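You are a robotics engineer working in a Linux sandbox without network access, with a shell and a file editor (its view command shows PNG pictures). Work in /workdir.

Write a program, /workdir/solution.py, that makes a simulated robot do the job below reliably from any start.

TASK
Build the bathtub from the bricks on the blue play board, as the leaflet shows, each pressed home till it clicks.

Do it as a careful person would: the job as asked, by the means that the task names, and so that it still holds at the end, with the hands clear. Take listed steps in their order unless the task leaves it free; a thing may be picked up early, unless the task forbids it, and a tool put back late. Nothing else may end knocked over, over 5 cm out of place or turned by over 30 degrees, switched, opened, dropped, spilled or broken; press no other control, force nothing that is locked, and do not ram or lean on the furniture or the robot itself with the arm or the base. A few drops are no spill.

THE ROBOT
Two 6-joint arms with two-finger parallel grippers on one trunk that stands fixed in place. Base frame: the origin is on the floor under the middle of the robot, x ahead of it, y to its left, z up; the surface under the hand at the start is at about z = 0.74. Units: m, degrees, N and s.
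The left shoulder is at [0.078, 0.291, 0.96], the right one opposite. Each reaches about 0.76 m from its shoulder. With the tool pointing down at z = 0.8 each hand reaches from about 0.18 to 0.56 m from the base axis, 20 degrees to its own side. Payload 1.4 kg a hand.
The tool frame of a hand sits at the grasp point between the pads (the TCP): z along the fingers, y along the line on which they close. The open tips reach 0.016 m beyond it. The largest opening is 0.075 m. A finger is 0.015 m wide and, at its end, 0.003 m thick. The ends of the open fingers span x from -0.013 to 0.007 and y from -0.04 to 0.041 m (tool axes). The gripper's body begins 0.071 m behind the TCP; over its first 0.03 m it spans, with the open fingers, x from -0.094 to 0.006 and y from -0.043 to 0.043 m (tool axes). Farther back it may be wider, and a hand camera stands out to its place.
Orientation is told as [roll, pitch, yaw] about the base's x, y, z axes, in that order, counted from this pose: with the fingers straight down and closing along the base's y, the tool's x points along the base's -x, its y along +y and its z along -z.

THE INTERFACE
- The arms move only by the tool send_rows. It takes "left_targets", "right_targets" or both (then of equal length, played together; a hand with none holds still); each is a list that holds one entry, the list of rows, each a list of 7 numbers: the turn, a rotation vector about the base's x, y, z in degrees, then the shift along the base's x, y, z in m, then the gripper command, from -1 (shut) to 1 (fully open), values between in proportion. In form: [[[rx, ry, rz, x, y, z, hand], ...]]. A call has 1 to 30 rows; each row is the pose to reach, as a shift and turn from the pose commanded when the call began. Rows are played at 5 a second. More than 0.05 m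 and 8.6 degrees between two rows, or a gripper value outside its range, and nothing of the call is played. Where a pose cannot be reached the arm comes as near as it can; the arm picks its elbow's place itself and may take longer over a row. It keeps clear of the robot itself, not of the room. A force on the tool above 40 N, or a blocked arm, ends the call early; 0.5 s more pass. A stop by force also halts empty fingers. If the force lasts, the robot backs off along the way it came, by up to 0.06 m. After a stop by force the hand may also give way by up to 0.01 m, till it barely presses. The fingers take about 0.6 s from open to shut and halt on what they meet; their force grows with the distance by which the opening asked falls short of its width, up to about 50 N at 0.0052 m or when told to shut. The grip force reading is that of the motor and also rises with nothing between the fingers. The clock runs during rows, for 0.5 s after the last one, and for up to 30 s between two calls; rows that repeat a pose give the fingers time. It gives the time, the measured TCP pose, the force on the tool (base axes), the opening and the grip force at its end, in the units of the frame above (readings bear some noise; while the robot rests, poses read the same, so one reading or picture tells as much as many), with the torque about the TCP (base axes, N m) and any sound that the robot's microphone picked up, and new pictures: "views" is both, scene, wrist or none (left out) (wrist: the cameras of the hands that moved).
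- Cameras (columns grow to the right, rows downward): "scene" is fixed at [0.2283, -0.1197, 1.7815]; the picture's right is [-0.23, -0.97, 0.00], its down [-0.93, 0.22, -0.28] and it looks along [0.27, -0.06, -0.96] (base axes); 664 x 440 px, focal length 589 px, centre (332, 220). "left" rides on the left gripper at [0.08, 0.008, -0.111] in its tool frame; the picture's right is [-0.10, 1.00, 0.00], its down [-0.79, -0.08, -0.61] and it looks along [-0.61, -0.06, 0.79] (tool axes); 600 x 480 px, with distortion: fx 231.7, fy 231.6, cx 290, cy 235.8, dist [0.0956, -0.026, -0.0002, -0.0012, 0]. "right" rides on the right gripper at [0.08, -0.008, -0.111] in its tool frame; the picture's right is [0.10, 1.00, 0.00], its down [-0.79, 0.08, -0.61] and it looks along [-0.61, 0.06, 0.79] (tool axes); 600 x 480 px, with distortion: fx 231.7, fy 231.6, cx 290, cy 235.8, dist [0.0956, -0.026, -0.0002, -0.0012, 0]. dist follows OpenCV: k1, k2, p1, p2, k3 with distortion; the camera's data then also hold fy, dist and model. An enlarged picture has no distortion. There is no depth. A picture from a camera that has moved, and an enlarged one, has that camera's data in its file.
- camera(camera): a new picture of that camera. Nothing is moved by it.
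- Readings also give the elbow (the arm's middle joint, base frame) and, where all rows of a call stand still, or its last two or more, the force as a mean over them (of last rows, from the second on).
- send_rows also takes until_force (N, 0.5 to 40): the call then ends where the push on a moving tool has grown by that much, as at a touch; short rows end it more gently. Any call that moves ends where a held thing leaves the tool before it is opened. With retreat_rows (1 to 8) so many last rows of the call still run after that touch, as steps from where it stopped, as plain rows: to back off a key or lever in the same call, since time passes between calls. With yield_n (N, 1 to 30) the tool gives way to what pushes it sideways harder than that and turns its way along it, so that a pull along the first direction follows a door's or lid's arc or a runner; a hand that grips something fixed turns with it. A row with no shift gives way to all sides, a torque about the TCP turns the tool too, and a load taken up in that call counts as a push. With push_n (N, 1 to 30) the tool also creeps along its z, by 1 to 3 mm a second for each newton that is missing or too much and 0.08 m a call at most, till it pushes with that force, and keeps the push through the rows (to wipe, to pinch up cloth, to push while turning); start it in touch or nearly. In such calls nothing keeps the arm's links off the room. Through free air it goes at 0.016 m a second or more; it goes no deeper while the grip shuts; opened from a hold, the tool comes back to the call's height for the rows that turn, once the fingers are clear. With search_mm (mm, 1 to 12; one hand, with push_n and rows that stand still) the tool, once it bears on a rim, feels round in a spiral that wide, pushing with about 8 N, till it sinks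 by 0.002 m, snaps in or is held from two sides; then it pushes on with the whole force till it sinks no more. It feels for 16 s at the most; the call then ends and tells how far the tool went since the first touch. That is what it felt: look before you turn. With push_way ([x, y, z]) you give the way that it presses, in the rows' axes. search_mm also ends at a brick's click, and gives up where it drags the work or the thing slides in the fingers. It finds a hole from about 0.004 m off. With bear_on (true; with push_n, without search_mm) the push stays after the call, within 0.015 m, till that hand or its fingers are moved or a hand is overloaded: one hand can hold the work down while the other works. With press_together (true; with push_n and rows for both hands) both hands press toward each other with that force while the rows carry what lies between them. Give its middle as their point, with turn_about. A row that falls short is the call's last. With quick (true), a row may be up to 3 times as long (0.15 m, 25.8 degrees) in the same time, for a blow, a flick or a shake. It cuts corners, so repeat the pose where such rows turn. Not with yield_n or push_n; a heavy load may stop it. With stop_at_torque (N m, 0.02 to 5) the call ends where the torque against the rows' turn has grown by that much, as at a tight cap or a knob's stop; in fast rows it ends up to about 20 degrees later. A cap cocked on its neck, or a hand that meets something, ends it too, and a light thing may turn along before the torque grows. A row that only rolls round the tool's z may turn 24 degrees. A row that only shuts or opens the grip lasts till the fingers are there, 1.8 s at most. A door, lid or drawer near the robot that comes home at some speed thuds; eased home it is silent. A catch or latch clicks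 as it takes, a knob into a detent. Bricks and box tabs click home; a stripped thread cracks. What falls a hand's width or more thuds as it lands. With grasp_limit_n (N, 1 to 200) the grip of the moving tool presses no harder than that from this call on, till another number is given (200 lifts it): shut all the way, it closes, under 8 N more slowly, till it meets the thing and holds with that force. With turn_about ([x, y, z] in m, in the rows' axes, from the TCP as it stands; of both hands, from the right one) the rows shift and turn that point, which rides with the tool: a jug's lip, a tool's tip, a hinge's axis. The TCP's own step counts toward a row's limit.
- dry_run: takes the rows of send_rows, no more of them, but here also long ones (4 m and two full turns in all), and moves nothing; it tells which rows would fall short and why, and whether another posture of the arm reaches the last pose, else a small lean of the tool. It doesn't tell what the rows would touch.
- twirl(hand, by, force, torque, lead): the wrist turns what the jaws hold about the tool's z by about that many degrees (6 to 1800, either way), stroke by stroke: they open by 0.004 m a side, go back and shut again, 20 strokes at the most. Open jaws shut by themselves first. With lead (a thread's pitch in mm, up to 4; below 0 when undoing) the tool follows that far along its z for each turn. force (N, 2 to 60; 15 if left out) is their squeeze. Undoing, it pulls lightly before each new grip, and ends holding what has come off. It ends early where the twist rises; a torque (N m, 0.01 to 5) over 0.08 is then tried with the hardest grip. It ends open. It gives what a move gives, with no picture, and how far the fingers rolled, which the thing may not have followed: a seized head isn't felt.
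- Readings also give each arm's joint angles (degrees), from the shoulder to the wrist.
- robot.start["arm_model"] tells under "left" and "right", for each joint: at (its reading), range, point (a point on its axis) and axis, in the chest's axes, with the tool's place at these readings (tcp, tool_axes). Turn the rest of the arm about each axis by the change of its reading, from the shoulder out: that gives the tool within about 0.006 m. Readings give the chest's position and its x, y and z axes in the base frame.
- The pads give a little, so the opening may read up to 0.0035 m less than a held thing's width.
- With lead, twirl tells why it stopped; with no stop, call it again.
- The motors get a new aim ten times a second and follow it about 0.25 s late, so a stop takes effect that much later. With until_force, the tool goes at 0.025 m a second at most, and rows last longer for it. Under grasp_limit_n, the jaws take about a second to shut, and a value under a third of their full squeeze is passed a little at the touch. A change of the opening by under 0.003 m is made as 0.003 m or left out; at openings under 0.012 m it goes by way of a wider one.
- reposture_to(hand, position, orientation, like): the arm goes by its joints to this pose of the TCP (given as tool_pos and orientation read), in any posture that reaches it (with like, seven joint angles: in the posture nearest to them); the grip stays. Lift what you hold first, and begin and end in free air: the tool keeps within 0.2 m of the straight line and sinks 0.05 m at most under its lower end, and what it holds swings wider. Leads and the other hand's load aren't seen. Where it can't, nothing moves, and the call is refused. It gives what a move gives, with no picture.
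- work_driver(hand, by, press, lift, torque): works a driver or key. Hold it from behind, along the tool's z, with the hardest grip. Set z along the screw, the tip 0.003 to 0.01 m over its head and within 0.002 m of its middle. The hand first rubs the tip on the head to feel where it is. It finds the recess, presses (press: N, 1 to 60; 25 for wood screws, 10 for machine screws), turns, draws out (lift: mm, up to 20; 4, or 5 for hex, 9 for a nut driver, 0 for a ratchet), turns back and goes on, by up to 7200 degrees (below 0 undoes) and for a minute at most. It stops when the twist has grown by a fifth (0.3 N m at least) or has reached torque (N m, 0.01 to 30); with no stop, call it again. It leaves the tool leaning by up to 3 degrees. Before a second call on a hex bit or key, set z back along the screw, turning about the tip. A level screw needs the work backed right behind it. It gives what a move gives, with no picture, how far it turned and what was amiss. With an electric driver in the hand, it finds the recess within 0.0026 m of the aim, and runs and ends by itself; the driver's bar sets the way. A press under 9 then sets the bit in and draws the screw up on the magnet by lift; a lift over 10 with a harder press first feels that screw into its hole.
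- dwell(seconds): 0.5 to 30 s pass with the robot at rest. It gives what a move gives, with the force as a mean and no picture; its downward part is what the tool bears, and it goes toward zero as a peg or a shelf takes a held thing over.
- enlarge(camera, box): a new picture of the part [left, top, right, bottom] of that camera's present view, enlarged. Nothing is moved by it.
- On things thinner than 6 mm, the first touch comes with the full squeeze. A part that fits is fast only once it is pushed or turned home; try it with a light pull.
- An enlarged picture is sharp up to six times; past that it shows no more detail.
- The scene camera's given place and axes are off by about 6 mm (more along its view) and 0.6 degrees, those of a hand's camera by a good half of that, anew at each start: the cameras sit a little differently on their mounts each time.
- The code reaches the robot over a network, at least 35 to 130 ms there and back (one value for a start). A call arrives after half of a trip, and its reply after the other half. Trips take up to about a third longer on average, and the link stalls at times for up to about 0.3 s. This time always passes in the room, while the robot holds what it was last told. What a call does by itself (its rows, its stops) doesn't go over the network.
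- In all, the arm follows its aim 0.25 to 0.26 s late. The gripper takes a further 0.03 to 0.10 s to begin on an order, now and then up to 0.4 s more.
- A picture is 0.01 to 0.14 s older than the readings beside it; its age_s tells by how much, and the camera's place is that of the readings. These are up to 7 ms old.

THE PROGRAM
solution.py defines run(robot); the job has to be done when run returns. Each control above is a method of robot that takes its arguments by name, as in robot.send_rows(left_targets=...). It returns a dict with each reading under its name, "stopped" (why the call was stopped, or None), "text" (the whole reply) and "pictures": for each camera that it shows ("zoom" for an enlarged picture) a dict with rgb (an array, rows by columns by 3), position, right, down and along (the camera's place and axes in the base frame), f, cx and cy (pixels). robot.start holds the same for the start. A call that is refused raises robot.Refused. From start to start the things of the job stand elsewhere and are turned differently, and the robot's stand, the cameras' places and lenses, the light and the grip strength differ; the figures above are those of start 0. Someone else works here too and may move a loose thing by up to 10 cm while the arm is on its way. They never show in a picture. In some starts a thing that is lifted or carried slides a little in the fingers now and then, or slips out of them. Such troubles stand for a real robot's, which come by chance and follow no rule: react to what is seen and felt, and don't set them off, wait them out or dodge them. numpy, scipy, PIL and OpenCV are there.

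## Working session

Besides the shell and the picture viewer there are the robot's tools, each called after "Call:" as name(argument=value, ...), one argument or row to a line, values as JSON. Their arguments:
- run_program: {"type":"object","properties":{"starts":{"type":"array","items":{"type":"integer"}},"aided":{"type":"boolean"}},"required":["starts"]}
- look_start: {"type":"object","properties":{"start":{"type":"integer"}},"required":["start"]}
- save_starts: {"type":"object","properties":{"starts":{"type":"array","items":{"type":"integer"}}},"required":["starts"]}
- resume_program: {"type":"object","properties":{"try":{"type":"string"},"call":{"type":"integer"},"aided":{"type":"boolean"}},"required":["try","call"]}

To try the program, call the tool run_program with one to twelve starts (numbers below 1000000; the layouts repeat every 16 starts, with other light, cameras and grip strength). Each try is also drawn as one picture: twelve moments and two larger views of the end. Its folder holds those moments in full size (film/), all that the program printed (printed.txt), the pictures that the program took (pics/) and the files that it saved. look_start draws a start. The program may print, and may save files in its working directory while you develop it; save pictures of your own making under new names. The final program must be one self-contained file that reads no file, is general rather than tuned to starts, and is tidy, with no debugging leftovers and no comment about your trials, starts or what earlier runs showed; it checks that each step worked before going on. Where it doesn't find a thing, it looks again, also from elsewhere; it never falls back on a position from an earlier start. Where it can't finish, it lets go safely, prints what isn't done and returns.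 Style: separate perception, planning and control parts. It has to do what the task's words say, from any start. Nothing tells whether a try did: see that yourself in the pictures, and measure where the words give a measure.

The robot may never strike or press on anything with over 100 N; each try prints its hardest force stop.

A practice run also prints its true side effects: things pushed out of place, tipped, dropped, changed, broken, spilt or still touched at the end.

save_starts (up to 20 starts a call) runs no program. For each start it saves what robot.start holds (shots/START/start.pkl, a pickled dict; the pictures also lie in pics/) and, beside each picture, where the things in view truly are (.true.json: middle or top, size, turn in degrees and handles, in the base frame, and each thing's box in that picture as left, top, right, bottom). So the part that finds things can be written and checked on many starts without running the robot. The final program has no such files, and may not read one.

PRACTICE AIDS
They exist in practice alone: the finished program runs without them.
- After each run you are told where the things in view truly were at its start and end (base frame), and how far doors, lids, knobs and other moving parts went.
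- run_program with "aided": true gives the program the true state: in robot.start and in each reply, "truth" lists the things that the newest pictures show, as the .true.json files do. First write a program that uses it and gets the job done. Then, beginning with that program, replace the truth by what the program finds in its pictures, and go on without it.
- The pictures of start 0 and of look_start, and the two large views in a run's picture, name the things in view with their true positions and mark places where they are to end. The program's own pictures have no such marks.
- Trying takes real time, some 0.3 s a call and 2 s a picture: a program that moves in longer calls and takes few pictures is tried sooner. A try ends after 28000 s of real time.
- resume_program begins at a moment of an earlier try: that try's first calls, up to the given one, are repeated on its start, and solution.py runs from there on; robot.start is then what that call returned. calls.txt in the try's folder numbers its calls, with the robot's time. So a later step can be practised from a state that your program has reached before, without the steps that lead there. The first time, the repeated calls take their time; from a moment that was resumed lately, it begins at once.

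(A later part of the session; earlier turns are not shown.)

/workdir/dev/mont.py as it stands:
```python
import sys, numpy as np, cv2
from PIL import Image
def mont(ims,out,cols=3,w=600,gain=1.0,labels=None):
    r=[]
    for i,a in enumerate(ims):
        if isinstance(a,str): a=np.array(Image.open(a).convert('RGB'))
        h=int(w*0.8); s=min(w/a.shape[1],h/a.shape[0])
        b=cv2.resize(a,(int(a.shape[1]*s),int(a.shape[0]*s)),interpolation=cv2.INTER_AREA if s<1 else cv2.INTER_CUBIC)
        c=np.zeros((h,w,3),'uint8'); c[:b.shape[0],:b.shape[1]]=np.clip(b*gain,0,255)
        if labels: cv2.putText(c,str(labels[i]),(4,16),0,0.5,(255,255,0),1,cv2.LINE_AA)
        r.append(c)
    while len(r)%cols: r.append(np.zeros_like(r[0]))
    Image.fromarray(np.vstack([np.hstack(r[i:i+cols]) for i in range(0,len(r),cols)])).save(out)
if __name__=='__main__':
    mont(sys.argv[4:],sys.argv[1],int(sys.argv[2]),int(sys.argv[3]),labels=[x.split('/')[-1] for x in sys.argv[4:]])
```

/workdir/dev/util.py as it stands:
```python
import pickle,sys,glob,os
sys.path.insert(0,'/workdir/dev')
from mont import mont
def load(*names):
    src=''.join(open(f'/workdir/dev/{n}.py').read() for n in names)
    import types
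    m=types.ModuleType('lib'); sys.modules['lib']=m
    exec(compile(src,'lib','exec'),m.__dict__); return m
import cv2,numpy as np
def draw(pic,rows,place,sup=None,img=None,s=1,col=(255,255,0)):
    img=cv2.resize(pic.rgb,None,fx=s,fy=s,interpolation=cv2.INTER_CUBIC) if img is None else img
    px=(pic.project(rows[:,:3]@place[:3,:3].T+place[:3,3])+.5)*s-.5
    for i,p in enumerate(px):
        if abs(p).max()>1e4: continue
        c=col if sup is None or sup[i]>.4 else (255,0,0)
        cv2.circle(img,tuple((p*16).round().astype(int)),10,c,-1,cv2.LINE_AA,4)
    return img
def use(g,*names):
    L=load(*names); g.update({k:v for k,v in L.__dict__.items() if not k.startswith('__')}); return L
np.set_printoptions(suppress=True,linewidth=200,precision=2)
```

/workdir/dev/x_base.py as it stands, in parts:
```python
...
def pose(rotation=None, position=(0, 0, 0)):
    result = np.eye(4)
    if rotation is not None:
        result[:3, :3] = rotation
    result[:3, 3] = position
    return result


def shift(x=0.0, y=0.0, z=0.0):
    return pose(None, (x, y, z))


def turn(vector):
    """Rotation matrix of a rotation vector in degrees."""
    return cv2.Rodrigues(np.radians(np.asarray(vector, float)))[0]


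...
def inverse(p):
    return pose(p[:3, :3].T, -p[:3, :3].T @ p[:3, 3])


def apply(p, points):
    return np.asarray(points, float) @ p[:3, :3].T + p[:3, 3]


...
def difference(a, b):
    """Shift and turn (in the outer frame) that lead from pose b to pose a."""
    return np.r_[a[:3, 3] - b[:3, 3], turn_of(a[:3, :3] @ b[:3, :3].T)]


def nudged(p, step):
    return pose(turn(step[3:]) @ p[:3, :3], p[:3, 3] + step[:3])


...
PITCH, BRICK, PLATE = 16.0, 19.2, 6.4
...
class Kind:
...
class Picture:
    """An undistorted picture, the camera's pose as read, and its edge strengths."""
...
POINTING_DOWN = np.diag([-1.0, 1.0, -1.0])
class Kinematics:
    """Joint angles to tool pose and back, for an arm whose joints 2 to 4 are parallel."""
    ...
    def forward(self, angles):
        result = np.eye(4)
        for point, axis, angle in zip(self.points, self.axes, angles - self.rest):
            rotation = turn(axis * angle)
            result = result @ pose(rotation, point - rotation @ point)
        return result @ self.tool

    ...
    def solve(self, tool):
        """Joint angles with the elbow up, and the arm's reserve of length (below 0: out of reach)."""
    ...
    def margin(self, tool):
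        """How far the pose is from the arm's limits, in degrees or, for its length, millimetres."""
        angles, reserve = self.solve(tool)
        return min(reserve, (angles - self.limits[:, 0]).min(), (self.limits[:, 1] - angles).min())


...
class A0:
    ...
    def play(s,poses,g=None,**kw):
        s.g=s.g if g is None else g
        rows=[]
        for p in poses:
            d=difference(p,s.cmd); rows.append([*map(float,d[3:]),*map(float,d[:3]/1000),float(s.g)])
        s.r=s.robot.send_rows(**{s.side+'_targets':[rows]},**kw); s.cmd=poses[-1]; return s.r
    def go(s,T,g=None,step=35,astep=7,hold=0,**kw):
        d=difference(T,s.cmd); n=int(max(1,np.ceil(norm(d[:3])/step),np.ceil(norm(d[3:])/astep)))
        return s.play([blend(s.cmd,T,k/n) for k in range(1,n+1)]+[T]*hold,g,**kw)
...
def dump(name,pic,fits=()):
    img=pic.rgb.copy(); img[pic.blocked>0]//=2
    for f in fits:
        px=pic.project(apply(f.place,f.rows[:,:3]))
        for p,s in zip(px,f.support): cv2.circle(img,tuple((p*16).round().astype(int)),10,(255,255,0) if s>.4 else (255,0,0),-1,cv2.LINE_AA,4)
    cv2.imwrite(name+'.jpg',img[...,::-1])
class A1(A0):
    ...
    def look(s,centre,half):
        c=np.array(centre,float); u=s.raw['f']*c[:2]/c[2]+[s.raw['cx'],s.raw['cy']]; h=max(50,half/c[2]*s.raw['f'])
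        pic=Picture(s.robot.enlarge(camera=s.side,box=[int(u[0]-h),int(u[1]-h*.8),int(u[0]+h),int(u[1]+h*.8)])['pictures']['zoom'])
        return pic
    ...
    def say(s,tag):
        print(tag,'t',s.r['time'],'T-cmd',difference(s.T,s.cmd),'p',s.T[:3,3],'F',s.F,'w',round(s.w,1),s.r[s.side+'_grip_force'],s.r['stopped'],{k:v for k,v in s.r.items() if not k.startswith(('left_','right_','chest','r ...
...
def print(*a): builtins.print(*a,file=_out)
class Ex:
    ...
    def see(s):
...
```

Call:
resume_program(
  try="012_start4",
  call=36,
)

```text
start 4: the program ran to its end; ended at 70 s after 10 calls; force stops 1, the hardest at 40 N; side effects: tub model is still touched; picture: runs/013_start4/film.png
truly, at the start (base frame, m): green base plate middle [0.507, -0.221, 0.753], turned 91.0 degrees; yellow two-by-four brick middle [0.449, -0.017, 0.759], turned 98.0 degrees; yellow two-by-four brick middle [0.464, 0.15, 0.759], turned -89.0 degrees; white two-by-eight building plate middle [0.435, -0.401, 0.752], turned 53.0 degrees; white two-by-eight building plate middle [0.523, 0.024, 0.753], turned 91.0 degrees; blue two-by-three building plate middle [0.595, -0.6, 0.753], turned -168.0 degrees; blue two-by-three building plate middle [0.619, -0.341, 0.753], turned -156.0 degrees; white one-by-six brick middle [0.514, -0.453, 0.759], turned 90.0 degrees; white one-by-six brick middle [0.639, -0.029, 0.759], turned 108.0 degrees; white one-by-four brick middle [0.558, -0.479, 0.759], turned -69.0 degrees; white one-by-four brick middle [0.493, -0.095, 0.759], turned -91.0 degrees; pink round brick middle [0.578, 0.018, 0.759], turned -168.0 degrees; brown one-by-four building plate middle [0.516, 0.148, 0.753], turned 88.0 degrees; purple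 one-by-two brick middle [0.616, -0.481, 0.759], turned 46.0 degrees; red round brick middle [0.592, -0.059, 0.759], turned 72.0 degrees; blue round brick middle [0.57, 0.157, 0.759], turned -171.0 degrees
truly, at the end (base frame, m): green base plate middle [0.509, -0.223, 0.753], turned 91.0 degrees; yellow two-by-four brick middle [0.51, -0.254, 0.767], turned 1.0 degrees; yellow two-by-four brick middle [0.465, 0.15, 0.759], turned -89.0 degrees; white two-by-eight building plate middle [0.435, -0.401, 0.752], turned 53.0 degrees; white two-by-eight building plate middle [0.523, 0.024, 0.753], turned 91.0 degrees; blue two-by-three building plate middle [0.595, -0.6, 0.753], turned -168.0 degrees; blue two-by-three building plate middle [0.619, -0.341, 0.753], turned -156.0 degrees; white one-by-six brick middle [0.514, -0.453, 0.759], turned 90.0 degrees; white one-by-six brick middle [0.639, -0.029, 0.759], turned 108.0 degrees; white one-by-four brick middle [0.558, -0.479, 0.759], turned -69.0 degrees; white one-by-four brick middle [0.493, -0.095, 0.759], turned -91.0 degrees; pink round brick middle [0.578, 0.018, 0.759], turned -168.0 degrees; brown one-by-four building plate middle [0.516, 0.148, 0.753], turned 88.0 degrees; purple one-by-two brick middle [0.616, -0.481, 0.759], turned 46.0 degrees; grey one-by-two brick middle [0.476, -0.606, 0.759], turned -72.0 degrees; red round brick middle [0.592, -0.059, 0.759], turned 72.0 degrees
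```

```bash
cd /workdir; cat runs/013_start4/out.txt; python3 dev/mont.py pics/t.png 2 900 runs/013_start4/q0.jpg runs/013_start4/q1.jpg runs/013_start4/q3.jpg runs/013_start4/q4.jpg
```

```text
   err [-0.81 -0.04  2.66 -0.47  3.3   0.02] held [ 0.28 -0.01 27.43 -0.45  2.55  0.04] E [-2.42  1.09  2.47 -1.56  1.05  1.79] 0.86 0.75
push t 60.8 T-cmd [ 0.2  0.3 -1.6  0.   0.1  0. ] p [ 510.  -253.4  779.4] F [-7.1  0.6 16.8] w 30.6 60.4 None {}
   err [-0.82  0.02  2.7  -0.41  3.29  0.15] held [ 0.29  0.04 27.39 -0.5   2.54 -0.07] E [-2.62  0.8   4.08 -1.56  0.96  1.8 ] 0.86 0.75
['time: 60.8']
push t 64.6 T-cmd [ 0.5   0.5  -3.7  -0.09  0.8   0.  ] p [ 510.3 -253.2  777.3] F [-4.1 -1.2 28.1] w 30.6 59.4 None {}
   err [-0.9  -0.01  2.8  -0.39  3.34  0.11] held [ 0.2   0.04 27.22 -0.56  1.88 -0.05] E [-2.75  0.59  6.1  -1.5   0.96  1.79] 0.86 0.76
['time: 64.6']
push t 68.5 T-cmd [ 0.6   0.3  -4.1   0.01  1.    0.  ] p [ 510.4 -253.4  776.9] F [-5.4 -0.8 30.1] w 30.6 60.0 None {}
   err [-0.91 -0.07  2.75 -0.45  3.28  0.03] held [ 0.17 -0.02 27.17 -0.48  1.66  0.  ] E [-2.81  0.78  6.4  -1.58  0.92  1.78] 0.85 0.75
['time: 68.5']
open t 69.7 T-cmd [ 2.4   0.4  -7.1   0.41  0.9   0.2 ] p [ 512.2 -253.3  773.9] F [-2.5  0.5  0.9] w 41.4 0.1 stopped in row 1 (right hand): the force on the tool passed its limit at 40 N (the readings are from after the stop); the commanded pose is now the measured one {'stops so far': '1, the hardest at 40 N', 'stopped in row 1 (right hand)': 'the force on the tool passed its limit at 40 N (the readings are from after the stop); the commanded pose is now the measured one'}
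   err [-1.32 -0.25  4.69  1.02  4.32 -0.33] held [ 2.23  0.29 20.03 -1.93  1.41  0.57] E [-2.72  0.12  4.08 -1.93  2.29  1.83] 0.53 0.62
```

View /workdir/pics/t.png

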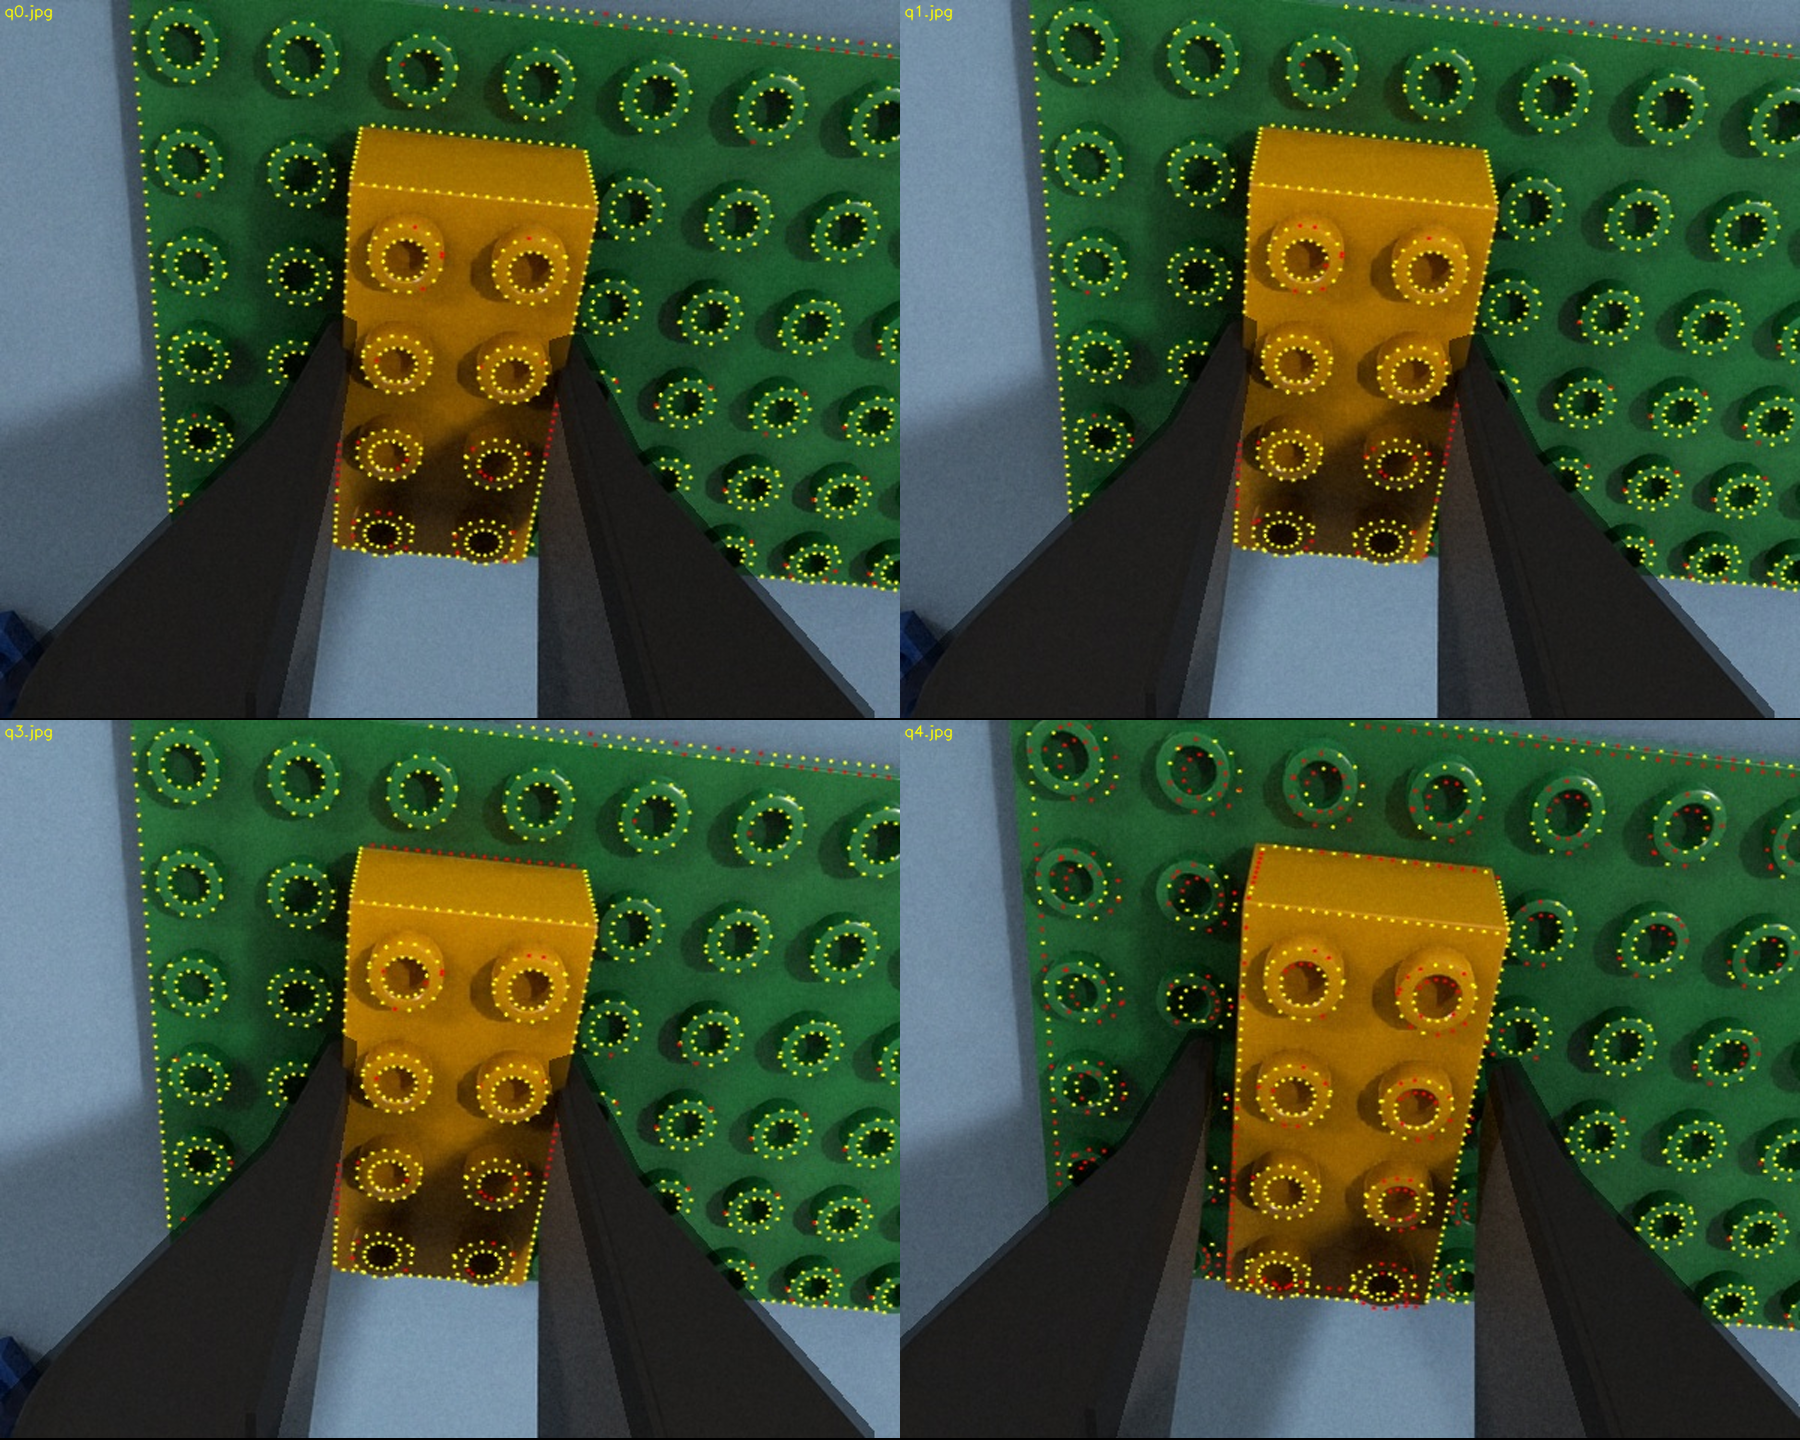

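```bash
cd /workdir; cat > /tmp/k.py <<'EOF'
import sys; sys.path.insert(0,'/workdir/dev')
from util import *
use(globals(),'g0_geom','g1_vision','g2_kin')
s=pickle.load(open('shots/4/start.pkl','rb'))
K=Kinematics(s['arm_model']['right'],1000*np.array(s['chest position']))
print(K.limits,K.rest)
print(s['pictures']['scene']['position'])
for p in (90,110,130,150,165):
  for pos in ([450,-300,1100],[500,-300,1200],[450,-300,1300],[400,-300,1350]):
    T=pose(turn(-Y*p)@POINTING_DOWN,pos); print(p,pos,K.solve(T)[0],K.margin(T))
EOF
python3 /tmp/k.py
```

```text
[[-148.  173.]
 [ -88.  118.]
 [   2.  175.]
 [ -88.   88.]
 [   2.  178.]
 [-118.  118.]] [-35.21   4.78  95.81  79.26  90.71 -35.06]
[0.35 0.55 1.36]
90 [450, -300, 1100] [  0.03 -26.28 142.08 -25.8   90.04  -0.  ] 32.91543534143824
90 [500, -300, 1200] [  0.03 -15.53 112.53  -6.99  90.03  -0.  ] 62.470221230942656
90 [450, -300, 1300] [  0.03 -18.57  90.29  18.28  90.04  -0.  ] 69.43184701741357
90 [400, -300, 1350] [  0.04 -20.06  76.29  33.78  90.04  -0.  ] 54.22481371929564
110 [450, -300, 1100] [  0.03 -15.24 157.05 -71.81  90.03  -0.01] 16.19103110177288
110 [500, -300, 1200] [  0.03 -14.63 131.26 -46.63  90.03  -0.01] 41.37132897504131
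110 [450, -300, 1300] [  0.03 -25.91 115.49 -19.58  90.03  -0.01] 59.51172773015314
110 [400, -300, 1350] [  0.04 -31.96 105.94  -3.98  90.04  -0.02] 56.04030434677903
130 [450, -300, 1100] [   0.03   14.94  157.99 -122.94   90.03   -0.02] -34.93578365420369
130 [500, -300, 1200] [  0.03   0.24 138.52 -88.75  90.02  -0.02] -0.7522414324058531
130 [450, -300, 1300] [  0.03 -20.63 130.7  -60.06  90.03  -0.02] 27.935618776631614
130 [400, -300, 1350] [  0.04 -32.12 125.42 -43.3   90.03  -0.03] 44.69910073255829
150 [450, -300, 1100] [   0.03   39.89  144.17 -154.05   90.02   -0.03] -66.05358217827876
150 [500, -300, 1200] [   0.02   21.67  131.44 -123.11   90.02   -0.02] -35.10527760184111
150 [450, -300, 1300] [  0.03  -3.35 132.85 -99.5   90.02  -0.03] -11.497596187266069
150 [400, -300, 1350] [  0.03 -19.09 133.23 -84.14  90.02  -0.03] 3.857860184849514
165 [450, -300, 1100] [   0.02   51.43  128.82 -165.25   90.01   -0.02] -77.24797116848129
165 [500, -300, 1200] [   0.02   35.89  118.33 -139.22   90.01   -0.02] -51.21940904971632
165 [450, -300, 1300] [   0.02   11.98  125.19 -122.17   90.01   -0.02] -34.16506781217858
165 [400, -300, 1350] [   0.03   -4.07  129.7  -110.62   90.01   -0.03] -22.623231467004402
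```

```bash
cd /workdir; cat > /tmp/e.py <<'EOF'
def run(robot):
    a=A1(robot,'right'); a.load('/workdir/runs/010_start4/a.pkl')
    a.r=robot.dwell(seconds=.5); a.cmd=a.T
    l=A1(robot,'left'); l.r=a.r; l.cmd=l.T
    a.go(shift(-40,-100,130)@a.T)
    T=pose(turn(Z*75)@turn(-Y*90)@POINTING_DOWN,[380,-80,1000]); a.go(T); a.say('r')
    T=pose(turn(Z*-80)@turn(-Y*45)@POINTING_DOWN,[400,80,950]); l.go(T); l.say('l')
    p=robot.camera(camera='left')['pictures']['left']; P=Picture(p); c=apply(inverse(P.camera),apply(a.T,[0,0,28]))
    l.raw=p; dump('full',P); dump('z',l.look(c,55))
EOF
cat dev/x_base.py /tmp/e.py > solution.py
```

```text
(no output)
```

Call:
resume_program(
  try="010_start4",
  call=16,
)

```text
start 4: the program ran to its end; ended at 28 s after 6 calls; force stops 0; side effects: tub model is still touched; picture: runs/014_start4/film.png
truly, at the start (base frame, m): green base plate middle [0.507, -0.221, 0.753], turned 91.0 degrees; yellow two-by-four brick middle [0.449, -0.017, 0.759], turned 98.0 degrees; yellow two-by-four brick middle [0.464, 0.15, 0.759], turned -89.0 degrees; white two-by-eight building plate middle [0.435, -0.401, 0.752], turned 53.0 degrees; white two-by-eight building plate middle [0.523, 0.024, 0.753], turned 91.0 degrees; blue two-by-three building plate middle [0.595, -0.6, 0.753], turned -168.0 degrees; blue two-by-three building plate middle [0.619, -0.341, 0.753], turned -156.0 degrees; white one-by-six brick middle [0.514, -0.453, 0.759], turned 90.0 degrees; white one-by-six brick middle [0.639, -0.029, 0.759], turned 108.0 degrees; white one-by-four brick middle [0.558, -0.479, 0.759], turned -69.0 degrees; white one-by-four brick middle [0.493, -0.095, 0.759], turned -91.0 degrees; pink round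 brick middle [0.578, 0.018, 0.759], turned -168.0 degrees; brown one-by-four building plate middle [0.516, 0.148, 0.753], turned 88.0 degrees; purple one-by-two brick middle [0.616, -0.481, 0.759], turned 46.0 degrees; red round brick middle [0.592, -0.059, 0.759], turned 72.0 degrees; blue round brick middle [0.57, 0.157, 0.759], turned -171.0 degrees
truly, at the end (base frame, m): green base plate middle [0.507, -0.221, 0.753], turned 91.0 degrees; yellow two-by-four brick middle [0.393, -0.055, 1.009], turned 176.0 degrees; yellow two-by-four brick middle [0.464, 0.15, 0.759], turned -89.0 degrees; white two-by-eight building plate middle [0.435, -0.401, 0.752], turned 53.0 degrees; white two-by-eight building plate middle [0.523, 0.024, 0.753], turned 91.0 degrees; blue two-by-three building plate middle [0.595, -0.6, 0.753], turned -168.0 degrees; blue two-by-three building plate middle [0.619, -0.341, 0.753], turned -156.0 degrees; white one-by-six brick middle [0.514, -0.453, 0.759], turned 90.0 degrees; white one-by-six brick middle [0.639, -0.029, 0.759], turned 108.0 degrees; white one-by-four brick middle [0.558, -0.479, 0.759], turned -69.0 degrees; white one-by-four brick middle [0.493, -0.095, 0.759], turned -91.0 degrees; pink round brick middle [0.578, 0.018, 0.759], turned -169.0 degrees; brown one-by-four building plate middle [0.516, 0.148, 0.753], turned 88.0 degrees; purple one-by-two brick middle [0.616, -0.481, 0.759], turned 46.0 degrees; grey one-by-two brick middle [0.476, -0.606, 0.759], turned -72.0 degrees; red round brick middle [0.592, -0.059, 0.759], turned 72.0 degrees
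```

```bash
cd /workdir; cat runs/014_start4/out.txt; python3 dev/mont.py pics/t.png 2 900 runs/014_start4/pics/*left.png runs/014_start4/pics/*zoom.png
```

```text
r t 24.9 T-cmd [ 1.8   6.   12.6   0.57 -0.94 -0.9 ] p [ 381.8  -74.  1012.6] F [0.1 1.4 1.8] w 30.6 60.1 None {}
l t 28.1 T-cmd [-0.8   5.4  -2.7   0.35  0.28  1.09] p [399.2  85.4 947.3] F [ 0.7  0.2 -0.6] w 75.0 0.1 None {}
```

View /workdir/pics/t.png

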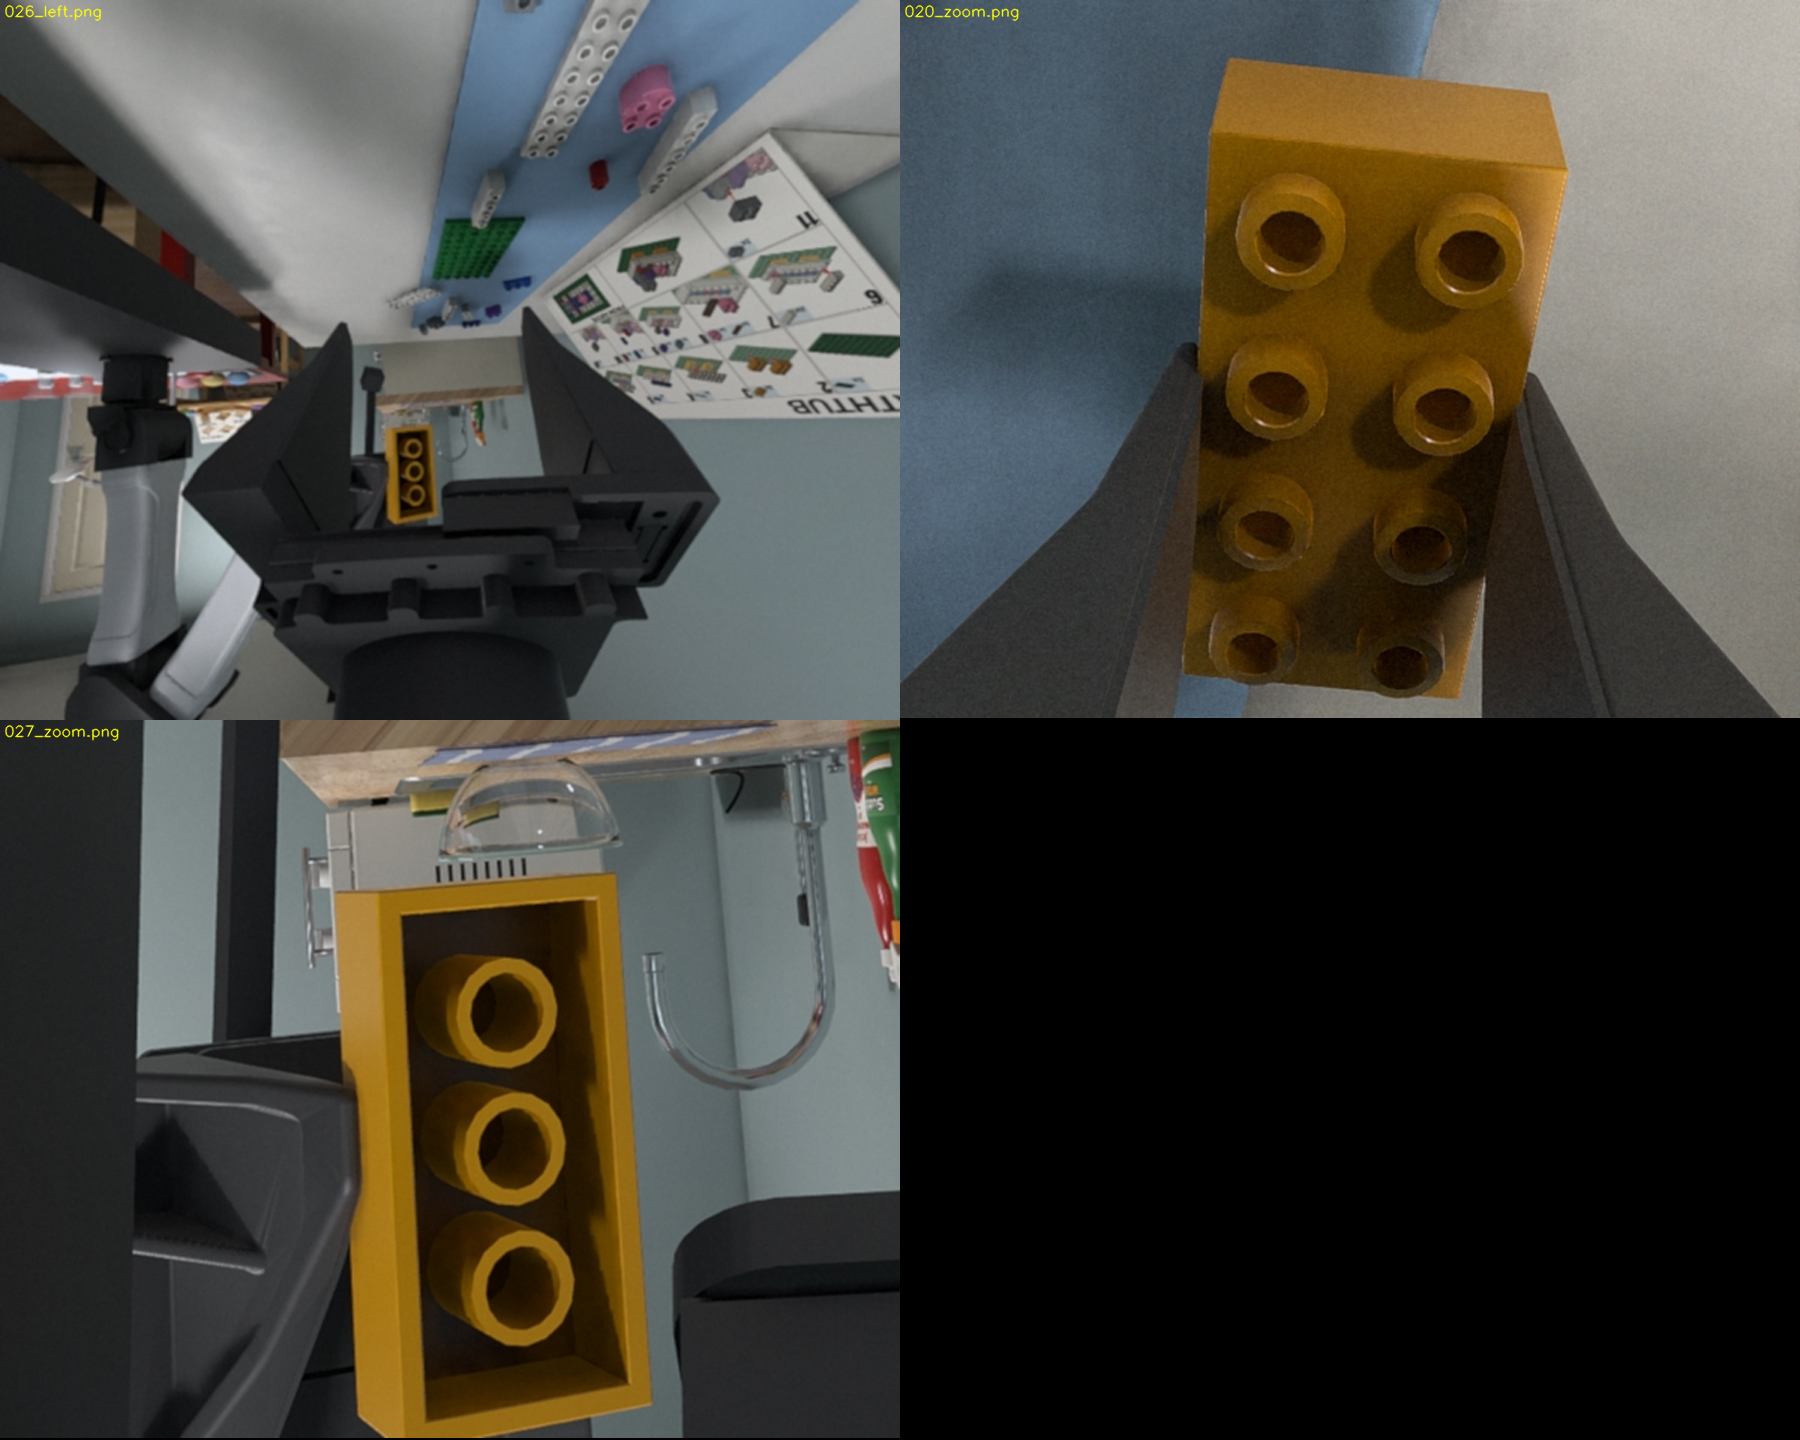

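```bash
cd /workdir; cat > /tmp/e.py <<'EOF'
def run(robot):
    e=Ex(robot,'/workdir/runs/010_start4',Kind('y',4,2,BRICK)); a=e.a
    c=shift(0,0,-5)@a.cmd
    for k in range(10):
        a.play([shift(0,0,z)@c for z in (15,30,30,22,14,9,5,2,0)]); a.say('down'); e.see()
        if e.err[2]<3.5 :
            for n in (8,15,25):
                a.play([a.cmd]*8,push_n=n); a.say('push'); e.see()
                print([l for l in a.r['text'].split('\n') if not l.startswith(('left','right','chest'))])
            break
        d=-e.err.copy(); d[2]=0
        if k<1: d*=0
        c=nudged(c,d*0.8)
EOF
cat dev/x_base.py /tmp/e.py > solution.py
```

```text
(no output)
```

Call:
resume_program(
  try="010_start4",
  call=24,
)

```text
start 4: the program ran to its end; ended at 54 s after 20 calls; force stops 0; side effects: tub model is still touched; picture: runs/015_start4/film.png
truly, at the start (base frame, m): green base plate middle [0.507, -0.221, 0.753], turned 91.0 degrees; yellow two-by-four brick middle [0.449, -0.017, 0.759], turned 98.0 degrees; yellow two-by-four brick middle [0.464, 0.15, 0.759], turned -89.0 degrees; white two-by-eight building plate middle [0.435, -0.401, 0.752], turned 53.0 degrees; white two-by-eight building plate middle [0.523, 0.024, 0.753], turned 91.0 degrees; blue two-by-three building plate middle [0.595, -0.6, 0.753], turned -168.0 degrees; blue two-by-three building plate middle [0.619, -0.341, 0.753], turned -156.0 degrees; white one-by-six brick middle [0.514, -0.453, 0.759], turned 90.0 degrees; white one-by-six brick middle [0.639, -0.029, 0.759], turned 108.0 degrees; white one-by-four brick middle [0.558, -0.479, 0.759], turned -69.0 degrees; white one-by-four brick middle [0.493, -0.095, 0.759], turned -91.0 degrees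; pink round brick middle [0.578, 0.018, 0.759], turned -168.0 degrees; brown one-by-four building plate middle [0.516, 0.148, 0.753], turned 88.0 degrees; purple one-by-two brick middle [0.616, -0.481, 0.759], turned 46.0 degrees; red round brick middle [0.592, -0.059, 0.759], turned 72.0 degrees; blue round brick middle [0.57, 0.157, 0.759], turned -171.0 degrees
truly, at the end (base frame, m): green base plate middle [0.507, -0.222, 0.753], turned 91.0 degrees; yellow two-by-four brick middle [0.508, -0.254, 0.769], turned 1.0 degrees; yellow two-by-four brick middle [0.464, 0.15, 0.759], turned -89.0 degrees; white two-by-eight building plate middle [0.435, -0.401, 0.752], turned 53.0 degrees; white two-by-eight building plate middle [0.523, 0.024, 0.753], turned 91.0 degrees; blue two-by-three building plate middle [0.595, -0.6, 0.753], turned -168.0 degrees; blue two-by-three building plate middle [0.619, -0.341, 0.753], turned -156.0 degrees; white one-by-six brick middle [0.514, -0.453, 0.759], turned 90.0 degrees; white one-by-six brick middle [0.639, -0.029, 0.759], turned 107.0 degrees; white one-by-four brick middle [0.558, -0.479, 0.759], turned -69.0 degrees; white one-by-four brick middle [0.493, -0.095, 0.759], turned -91.0 degrees; pink round brick middle [0.578, 0.018, 0.759], turned -168.0 degrees; brown one-by-four building plate middle [0.516, 0.148, 0.753], turned 88.0 degrees; purple one-by-two brick middle [0.616, -0.481, 0.759], turned 45.0 degrees; grey one-by-two brick middle [0.476, -0.606, 0.759], turned -72.0 degrees; red round brick middle [0.592, -0.059, 0.759], turned 72.0 degrees
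```

```bash
cd /workdir; cat runs/015_start4/out.txt
```

```text
down t 29.8 T-cmd [ 2.44  1.33  8.95  0.13 -1.01  0.42] p [ 506.4 -254.9  785.7] F [-3.4  0.2  1.9] w 30.6 60.3 None {}
   err [-0.92 -0.76  5.14  0.31 -0.2   0.16] held [-0.51  0.18 27.94 -0.91  0.19  0.16] E [-0.47  1.24  0.78 -1.51  0.99  1.69] 0.86 0.77
down t 32.5 T-cmd [ 2.64  1.73  8.95  0.13 -0.91  0.42] p [ 506.6 -254.5  785.7] F [1.6 0.1 2.7] w 30.6 59.1 None {}
   err [-1.05 -0.81  5.08  0.27 -0.04  0.12] held [-0.51  0.16 27.92 -0.89  0.2   0.16] E [-0.71  0.82  0.7  -1.53  1.05  1.66] 0.86 0.77
down t 35.1 T-cmd [ 3.41  1.09  8.75  0.35 -0.84  0.52] p [ 508.2 -254.5  785.5] F [-1.9  0.6  2. ] w 30.6 60.1 None {}
   err [ 0.43 -0.71  5.23  0.18  0.13  0.07] held [-0.41  0.12 27.86 -0.78  0.37  0.16] E [-0.74  0.96  0.98 -1.51  0.95  1.61] 0.86 0.77
down t 37.8 T-cmd [ 3.45  0.82  8.75  0.39 -0.63  0.37] p [ 507.9 -254.2  785.5] F [-1.2 -1.3  4.2] w 30.6 59.9 None {}
   err [-0.13 -0.85  5.08  0.09  0.26 -0.15] held [-0.41  0.12 27.87 -0.79  0.35  0.15] E [-0.93  0.57  0.85 -1.5   1.01  1.59] 0.86 0.76
down t 40.6 T-cmd [ 1.24  0.84  8.75  0.36 -0.32  0.15] p [ 505.8 -253.5  785.5] F [0.5 0.2 4.1] w 30.6 60.3 None {}
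   err [-1.89 -1.18  5.04  0.1   0.37 -0.26] held [-0.44  0.22 27.86 -0.97  0.29 -0.  ] E [-0.54 -0.48  0.81 -1.56  1.08  1.43] 0.87 0.75
down t 43.2 T-cmd [ 3.43  0.49  9.15  0.33 -0.83 -0.05] p [ 509.5 -252.9  785.9] F [ 0.9 -0.5  3.8] w 30.6 59.8 None {}
   err [ 2.1  -1.35  5.55 -0.31 -0.42 -0.62] held [-0.39 -0.07 27.83 -0.54  0.35  0.38] E [-0.61 -0.97  0.87 -1.46  1.04  1.43] 0.87 0.77
down t 45.9 T-cmd [ 2.11 -0.39  8.95  0.09 -0.76 -0.35] p [ 506.5 -252.7  785.7] F [-0.4 -0.4  2.3] w 30.6 60.0 None {}
   err [-0.93 -1.08  5.17 -0.02 -0.09 -0.21] held [-0.49  0.14 27.92 -0.89  0.25  0.11] E [-0.52 -1.08  0.78 -1.52  1.06  1.38] 0.86 0.76
down t 48.6 T-cmd [ 2.67 -0.36  8.65  0.08 -0.53 -0.32] p [ 507.8 -251.8  785.4] F [-0.4 -0.9  1.8] w 30.6 59.5 None {}
   err [ 0.49 -0.32  5.14 -0.06  0.2  -0.04] held [-0.44  0.16 27.89 -0.89  0.32  0.06] E [-0.26 -1.22  1.03 -1.56  0.97  1.31] 0.86 0.76
down t 51.4 T-cmd [ 3.75 -0.51  9.05  0.13 -0.77 -0.25] p [ 508.5 -251.7  785.8] F [ 1.7 -0.4  2.2] w 30.6 60.4 None {}
   err [ 1.41 -0.18  5.28 -0.17 -0.14  0.03] held [-0.44  0.09 27.92 -0.74  0.35  0.12] E [-0.22 -1.14  0.79 -1.62  1.    1.32] 0.86 0.76
down t 54.0 T-cmd [ 3.28 -0.85  8.25 -0.1  -0.78 -0.23] p [ 506.9 -251.9  785. ] F [ 0.4 -0.6  2.1] w 30.6 59.9 None {}
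   err [-0.74 -0.03  4.58 -0.18  0.06  0.02] held [-0.38  0.11 27.86 -0.76  0.42  0.09] E [-0.65 -0.79  0.84 -1.55  1.03  1.29] 0.87 0.76
```

```bash
cd /workdir; cat > /tmp/e.py <<'EOF'
def run(robot):
    e=Ex(robot,'/workdir/runs/010_start4',Kind('y',4,2,BRICK)); a=e.a
    a.r=robot.dwell(seconds=.5); a.cmd=a.T; e.see()
    for n in (5,8,12,16,20,25,30):
        a.play([a.cmd]*8,push_n=n); a.say('push'); e.see()
        print([l for l in a.r['text'].split('\n') if not l.startswith(('left','right','chest'))])
EOF
cat dev/x_base.py /tmp/e.py > solution.py
```

```text
(no output)
```

Call:
resume_program(
  try="015_start4",
  call=44,
)

```text
start 4: the program ran to its end; ended at 73 s after 16 calls; force stops 0; side effects: tub model is still touched; picture: runs/016_start4/film.png
truly, at the start (base frame, m): green base plate middle [0.507, -0.221, 0.753], turned 91.0 degrees; yellow two-by-four brick middle [0.449, -0.017, 0.759], turned 98.0 degrees; yellow two-by-four brick middle [0.464, 0.15, 0.759], turned -89.0 degrees; white two-by-eight building plate middle [0.435, -0.401, 0.752], turned 53.0 degrees; white two-by-eight building plate middle [0.523, 0.024, 0.753], turned 91.0 degrees; blue two-by-three building plate middle [0.595, -0.6, 0.753], turned -168.0 degrees; blue two-by-three building plate middle [0.619, -0.341, 0.753], turned -156.0 degrees; white one-by-six brick middle [0.514, -0.453, 0.759], turned 90.0 degrees; white one-by-six brick middle [0.639, -0.029, 0.759], turned 108.0 degrees; white one-by-four brick middle [0.558, -0.479, 0.759], turned -69.0 degrees; white one-by-four brick middle [0.493, -0.095, 0.759], turned -91.0 degrees; pink round brick middle [0.578, 0.018, 0.759], turned -168.0 degrees; brown one-by-four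 building plate middle [0.516, 0.148, 0.753], turned 88.0 degrees; purple one-by-two brick middle [0.616, -0.481, 0.759], turned 46.0 degrees; red round brick middle [0.592, -0.059, 0.759], turned 72.0 degrees; blue round brick middle [0.57, 0.157, 0.759], turned -171.0 degrees
truly, at the end (base frame, m): green base plate middle [0.507, -0.221, 0.753], turned 91.0 degrees; yellow two-by-four brick middle [0.508, -0.253, 0.766], turned 1.0 degrees; yellow two-by-four brick middle [0.464, 0.15, 0.759], turned -89.0 degrees; white two-by-eight building plate middle [0.435, -0.401, 0.752], turned 53.0 degrees; white two-by-eight building plate middle [0.523, 0.024, 0.753], turned 91.0 degrees; blue two-by-three building plate middle [0.595, -0.6, 0.753], turned -168.0 degrees; blue two-by-three building plate middle [0.619, -0.341, 0.753], turned -156.0 degrees; white one-by-six brick middle [0.514, -0.453, 0.759], turned 90.0 degrees; white one-by-six brick middle [0.639, -0.029, 0.759], turned 108.0 degrees; white one-by-four brick middle [0.558, -0.479, 0.759], turned -69.0 degrees; white one-by-four brick middle [0.493, -0.095, 0.759], turned -91.0 degrees; pink round brick middle [0.578, 0.018, 0.759], turned -168.0 degrees; brown one-by-four building plate middle [0.516, 0.148, 0.753], turned 88.0 degrees; purple one-by-two brick middle [0.616, -0.481, 0.759], turned 46.0 degrees; grey one-by-two brick middle [0.476, -0.606, 0.759], turned -72.0 degrees; red round brick middle [0.592, -0.059, 0.759], turned 72.0 degrees
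```

```bash
cd /workdir; cat runs/016_start4/out.txt; tail -3 runs/015_start4/calls.txt
```

```text
   err [-0.68  0.03  4.47 -0.06  0.03  0.11] held [-0.45  0.16 27.92 -0.88  0.38  0.05] E [-0.55 -0.98  0.89 -1.55  1.04  1.34] 0.86 0.76
push t 57.6 T-cmd [ 0.5 -0.2 -0.6  0.   0.   0. ] p [ 507.3 -251.9  784.3] F [-0.7  0.7  4.2] w 30.6 60.4 None {}
   err [-0.73  0.04  4.27 -0.09  0.01  0.16] held [-0.4   0.17 27.87 -0.85  0.41  0.02] E [-1.06 -0.78  1.23 -1.54  0.99  1.36] 0.87 0.76
['time: 57.6']
push t 60.0 T-cmd [ 0.2  0.1 -1.2  0.   0.   0. ] p [ 507.  -251.6  783.7] F [ 0.9 -0.2  8.7] w 30.6 59.6 None {}
   err [-0.78 -0.01  4.21 -0.17  0.07  0.15] held [-0.33  0.12 27.78 -0.77  0.46  0.04] E [-0.75 -1.08  1.69 -1.55  1.    1.37] 0.86 0.76
['time: 60.0']
push t 62.5 T-cmd [ 0.3  0.  -2.1  0.   0.   0. ] p [ 507.1 -251.7  782.8] F [ 1.2  0.  11.2] w 30.6 59.8 None {}
   err [-0.72 -0.01  4.01 -0.2   0.05  0.13] held [-0.4   0.12 27.87 -0.75  0.45  0.06] E [-0.86 -0.97  2.48 -1.56  1.    1.37] 0.86 0.76
['time: 62.5']
push t 65.0 T-cmd [ 0.3  0.2 -2.9 -0.   0.   0.1] p [ 507.1 -251.5  782. ] F [-1.  -0.4 14.3] w 30.6 59.8 None {}
   err [-0.77  0.02  3.96 -0.15  0.07  0.2 ] held [-0.33  0.15 27.79 -0.82  0.5   0.  ] E [-0.85 -1.17  3.15 -1.58  0.96  1.28] 0.86 0.77
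['time: 65.0']
push t 67.5 T-cmd [ 0.2  0.1 -3.9 -0.   0.   0.1] p [ 507.  -251.6  781. ] F [-3.3 -0.3 18.6] w 30.6 60.0 None {}
   err [-0.8  -0.03  3.78 -0.28  0.1   0.15] held [-0.29  0.08 27.76 -0.72  0.56  0.05] E [-0.76 -1.03  3.93 -1.61  0.94  1.28] 0.86 0.76
['time: 67.5']
push t 70.0 T-cmd [ 0.4  0.1 -7.9  0.   0.1  0.1] p [ 507.2 -251.6  777. ] F [-5.8 -2.  22.2] w 30.6 59.8 None {'heard': 'click'}
   err [-0.9  -0.    1.02  0.1   0.53  0.21] held [-0.11  0.2  27.45 -1.12  0.86 -0.01] E [-0.81 -1.12  4.87 -1.62  0.95  1.28] 0.85 0.74
['time: 70.0', 'heard: click']
push t 72.5 T-cmd [ 0.6  0.3 -9.1 -0.1  0.6 -0. ] p [ 507.4 -251.4  775.8] F [-5.8 -1.6 28.4] w 30.6 60.1 None {}
   err [-0.9  -0.03  1.03 -0.06  0.55  0.17] held [-0.21  0.17 27.44 -1.01  0.47 -0.  ] E [-0.93 -1.3   6.07 -1.57  0.86  1.36] 0.86 0.75
['time: 72.5']
42 51.4 s enlarge
43 54.0 s send_rows
44 54.0 s enlarge
```

```bash
cd /workdir; cat > /tmp/e.py <<'EOF'
def run(robot):
    e=Ex(robot,'/workdir/runs/010_start4',Kind('y',4,2,BRICK)); a=e.a; K=a.K
    c=shift(0,0,8)@a.cmd
    rng=np.random.default_rng(0)
    for name,D,prof in (('one',[2,-3,-3,3,3,3],(.5,1,1,0)),('two',[2,-3,-3,3,3,3],(.5,1,1,.5,0)),('small',[1,-2.5,-2.5,2,2,2],(1,1,0)),('big',[3,-4,-4,5,5,5],(.4,.8,1,.66,.33,0))):
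        out=[];outq=[];tr=[]
        for k in range(8):
            t=nudged(c,np.r_[rng.uniform(-1.5,1.5,3),rng.uniform(-.3,.3,3)]); q=K.solve(t)[0]
            a.play([K.forward(q+s*np.array(D)) for s in prof]); out.append(difference(a.T,a.cmd)); outq.append(a.q-q)
            if k%2:
                e.see(); tr.append(difference(a.true,a.cmd))
        print(name); print(np.array(out)); print('q',np.mean(outq,0),np.std(outq,0)); print('sd',np.std(out,0)); print(np.array(tr))
EOF
cat dev/x_base.py /tmp/e.py > solution.py
```

```text
(no output)
```

Call:
resume_program(
  try="010_start4",
  call=24,
)

```text
start 4: the program ran to its end; ended at 79 s after 48 calls; force stops 0; side effects: tub model is still touched; picture: runs/017_start4/film.png
truly, at the start (base frame, m): green base plate middle [0.507, -0.221, 0.753], turned 91.0 degrees; yellow two-by-four brick middle [0.449, -0.017, 0.759], turned 98.0 degrees; yellow two-by-four brick middle [0.464, 0.15, 0.759], turned -89.0 degrees; white two-by-eight building plate middle [0.435, -0.401, 0.752], turned 53.0 degrees; white two-by-eight building plate middle [0.523, 0.024, 0.753], turned 91.0 degrees; blue two-by-three building plate middle [0.595, -0.6, 0.753], turned -168.0 degrees; blue two-by-three building plate middle [0.619, -0.341, 0.753], turned -156.0 degrees; white one-by-six brick middle [0.514, -0.453, 0.759], turned 90.0 degrees; white one-by-six brick middle [0.639, -0.029, 0.759], turned 108.0 degrees; white one-by-four brick middle [0.558, -0.479, 0.759], turned -69.0 degrees; white one-by-four brick middle [0.493, -0.095, 0.759], turned -91.0 degrees; pink round brick middle [0.578, 0.018, 0.759], turned -168.0 degrees; brown one-by-four building plate middle [0.516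, 0.148, 0.753], turned 88.0 degrees; purple one-by-two brick middle [0.616, -0.481, 0.759], turned 46.0 degrees; red round brick middle [0.592, -0.059, 0.759], turned 72.0 degrees; blue round brick middle [0.57, 0.157, 0.759], turned -171.0 degrees
truly, at the end (base frame, m): green base plate middle [0.507, -0.221, 0.753], turned 91.0 degrees; yellow two-by-four brick middle [0.507, -0.255, 0.784], turned 1.0 degrees; yellow two-by-four brick middle [0.464, 0.15, 0.759], turned -89.0 degrees; white two-by-eight building plate middle [0.435, -0.401, 0.752], turned 53.0 degrees; white two-by-eight building plate middle [0.523, 0.024, 0.753], turned 91.0 degrees; blue two-by-three building plate middle [0.595, -0.6, 0.753], turned -168.0 degrees; blue two-by-three building plate middle [0.619, -0.341, 0.753], turned -156.0 degrees; white one-by-six brick middle [0.514, -0.453, 0.759], turned 90.0 degrees; white one-by-six brick middle [0.639, -0.029, 0.759], turned 108.0 degrees; white one-by-four brick middle [0.558, -0.479, 0.759], turned -69.0 degrees; white one-by-four brick middle [0.493, -0.095, 0.759], turned -91.0 degrees; pink round brick middle [0.578, 0.018, 0.759], turned -169.0 degrees; brown one-by-four building plate middle [0.516, 0.148, 0.753], turned 88.0 degrees; purple one-by-two brick middle [0.616, -0.481, 0.759], turned 46.0 degrees; grey one-by-two brick middle [0.476, -0.606, 0.759], turned -72.0 degrees; red round brick middle [0.592, -0.059, 0.759], turned 72.0 degrees
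```

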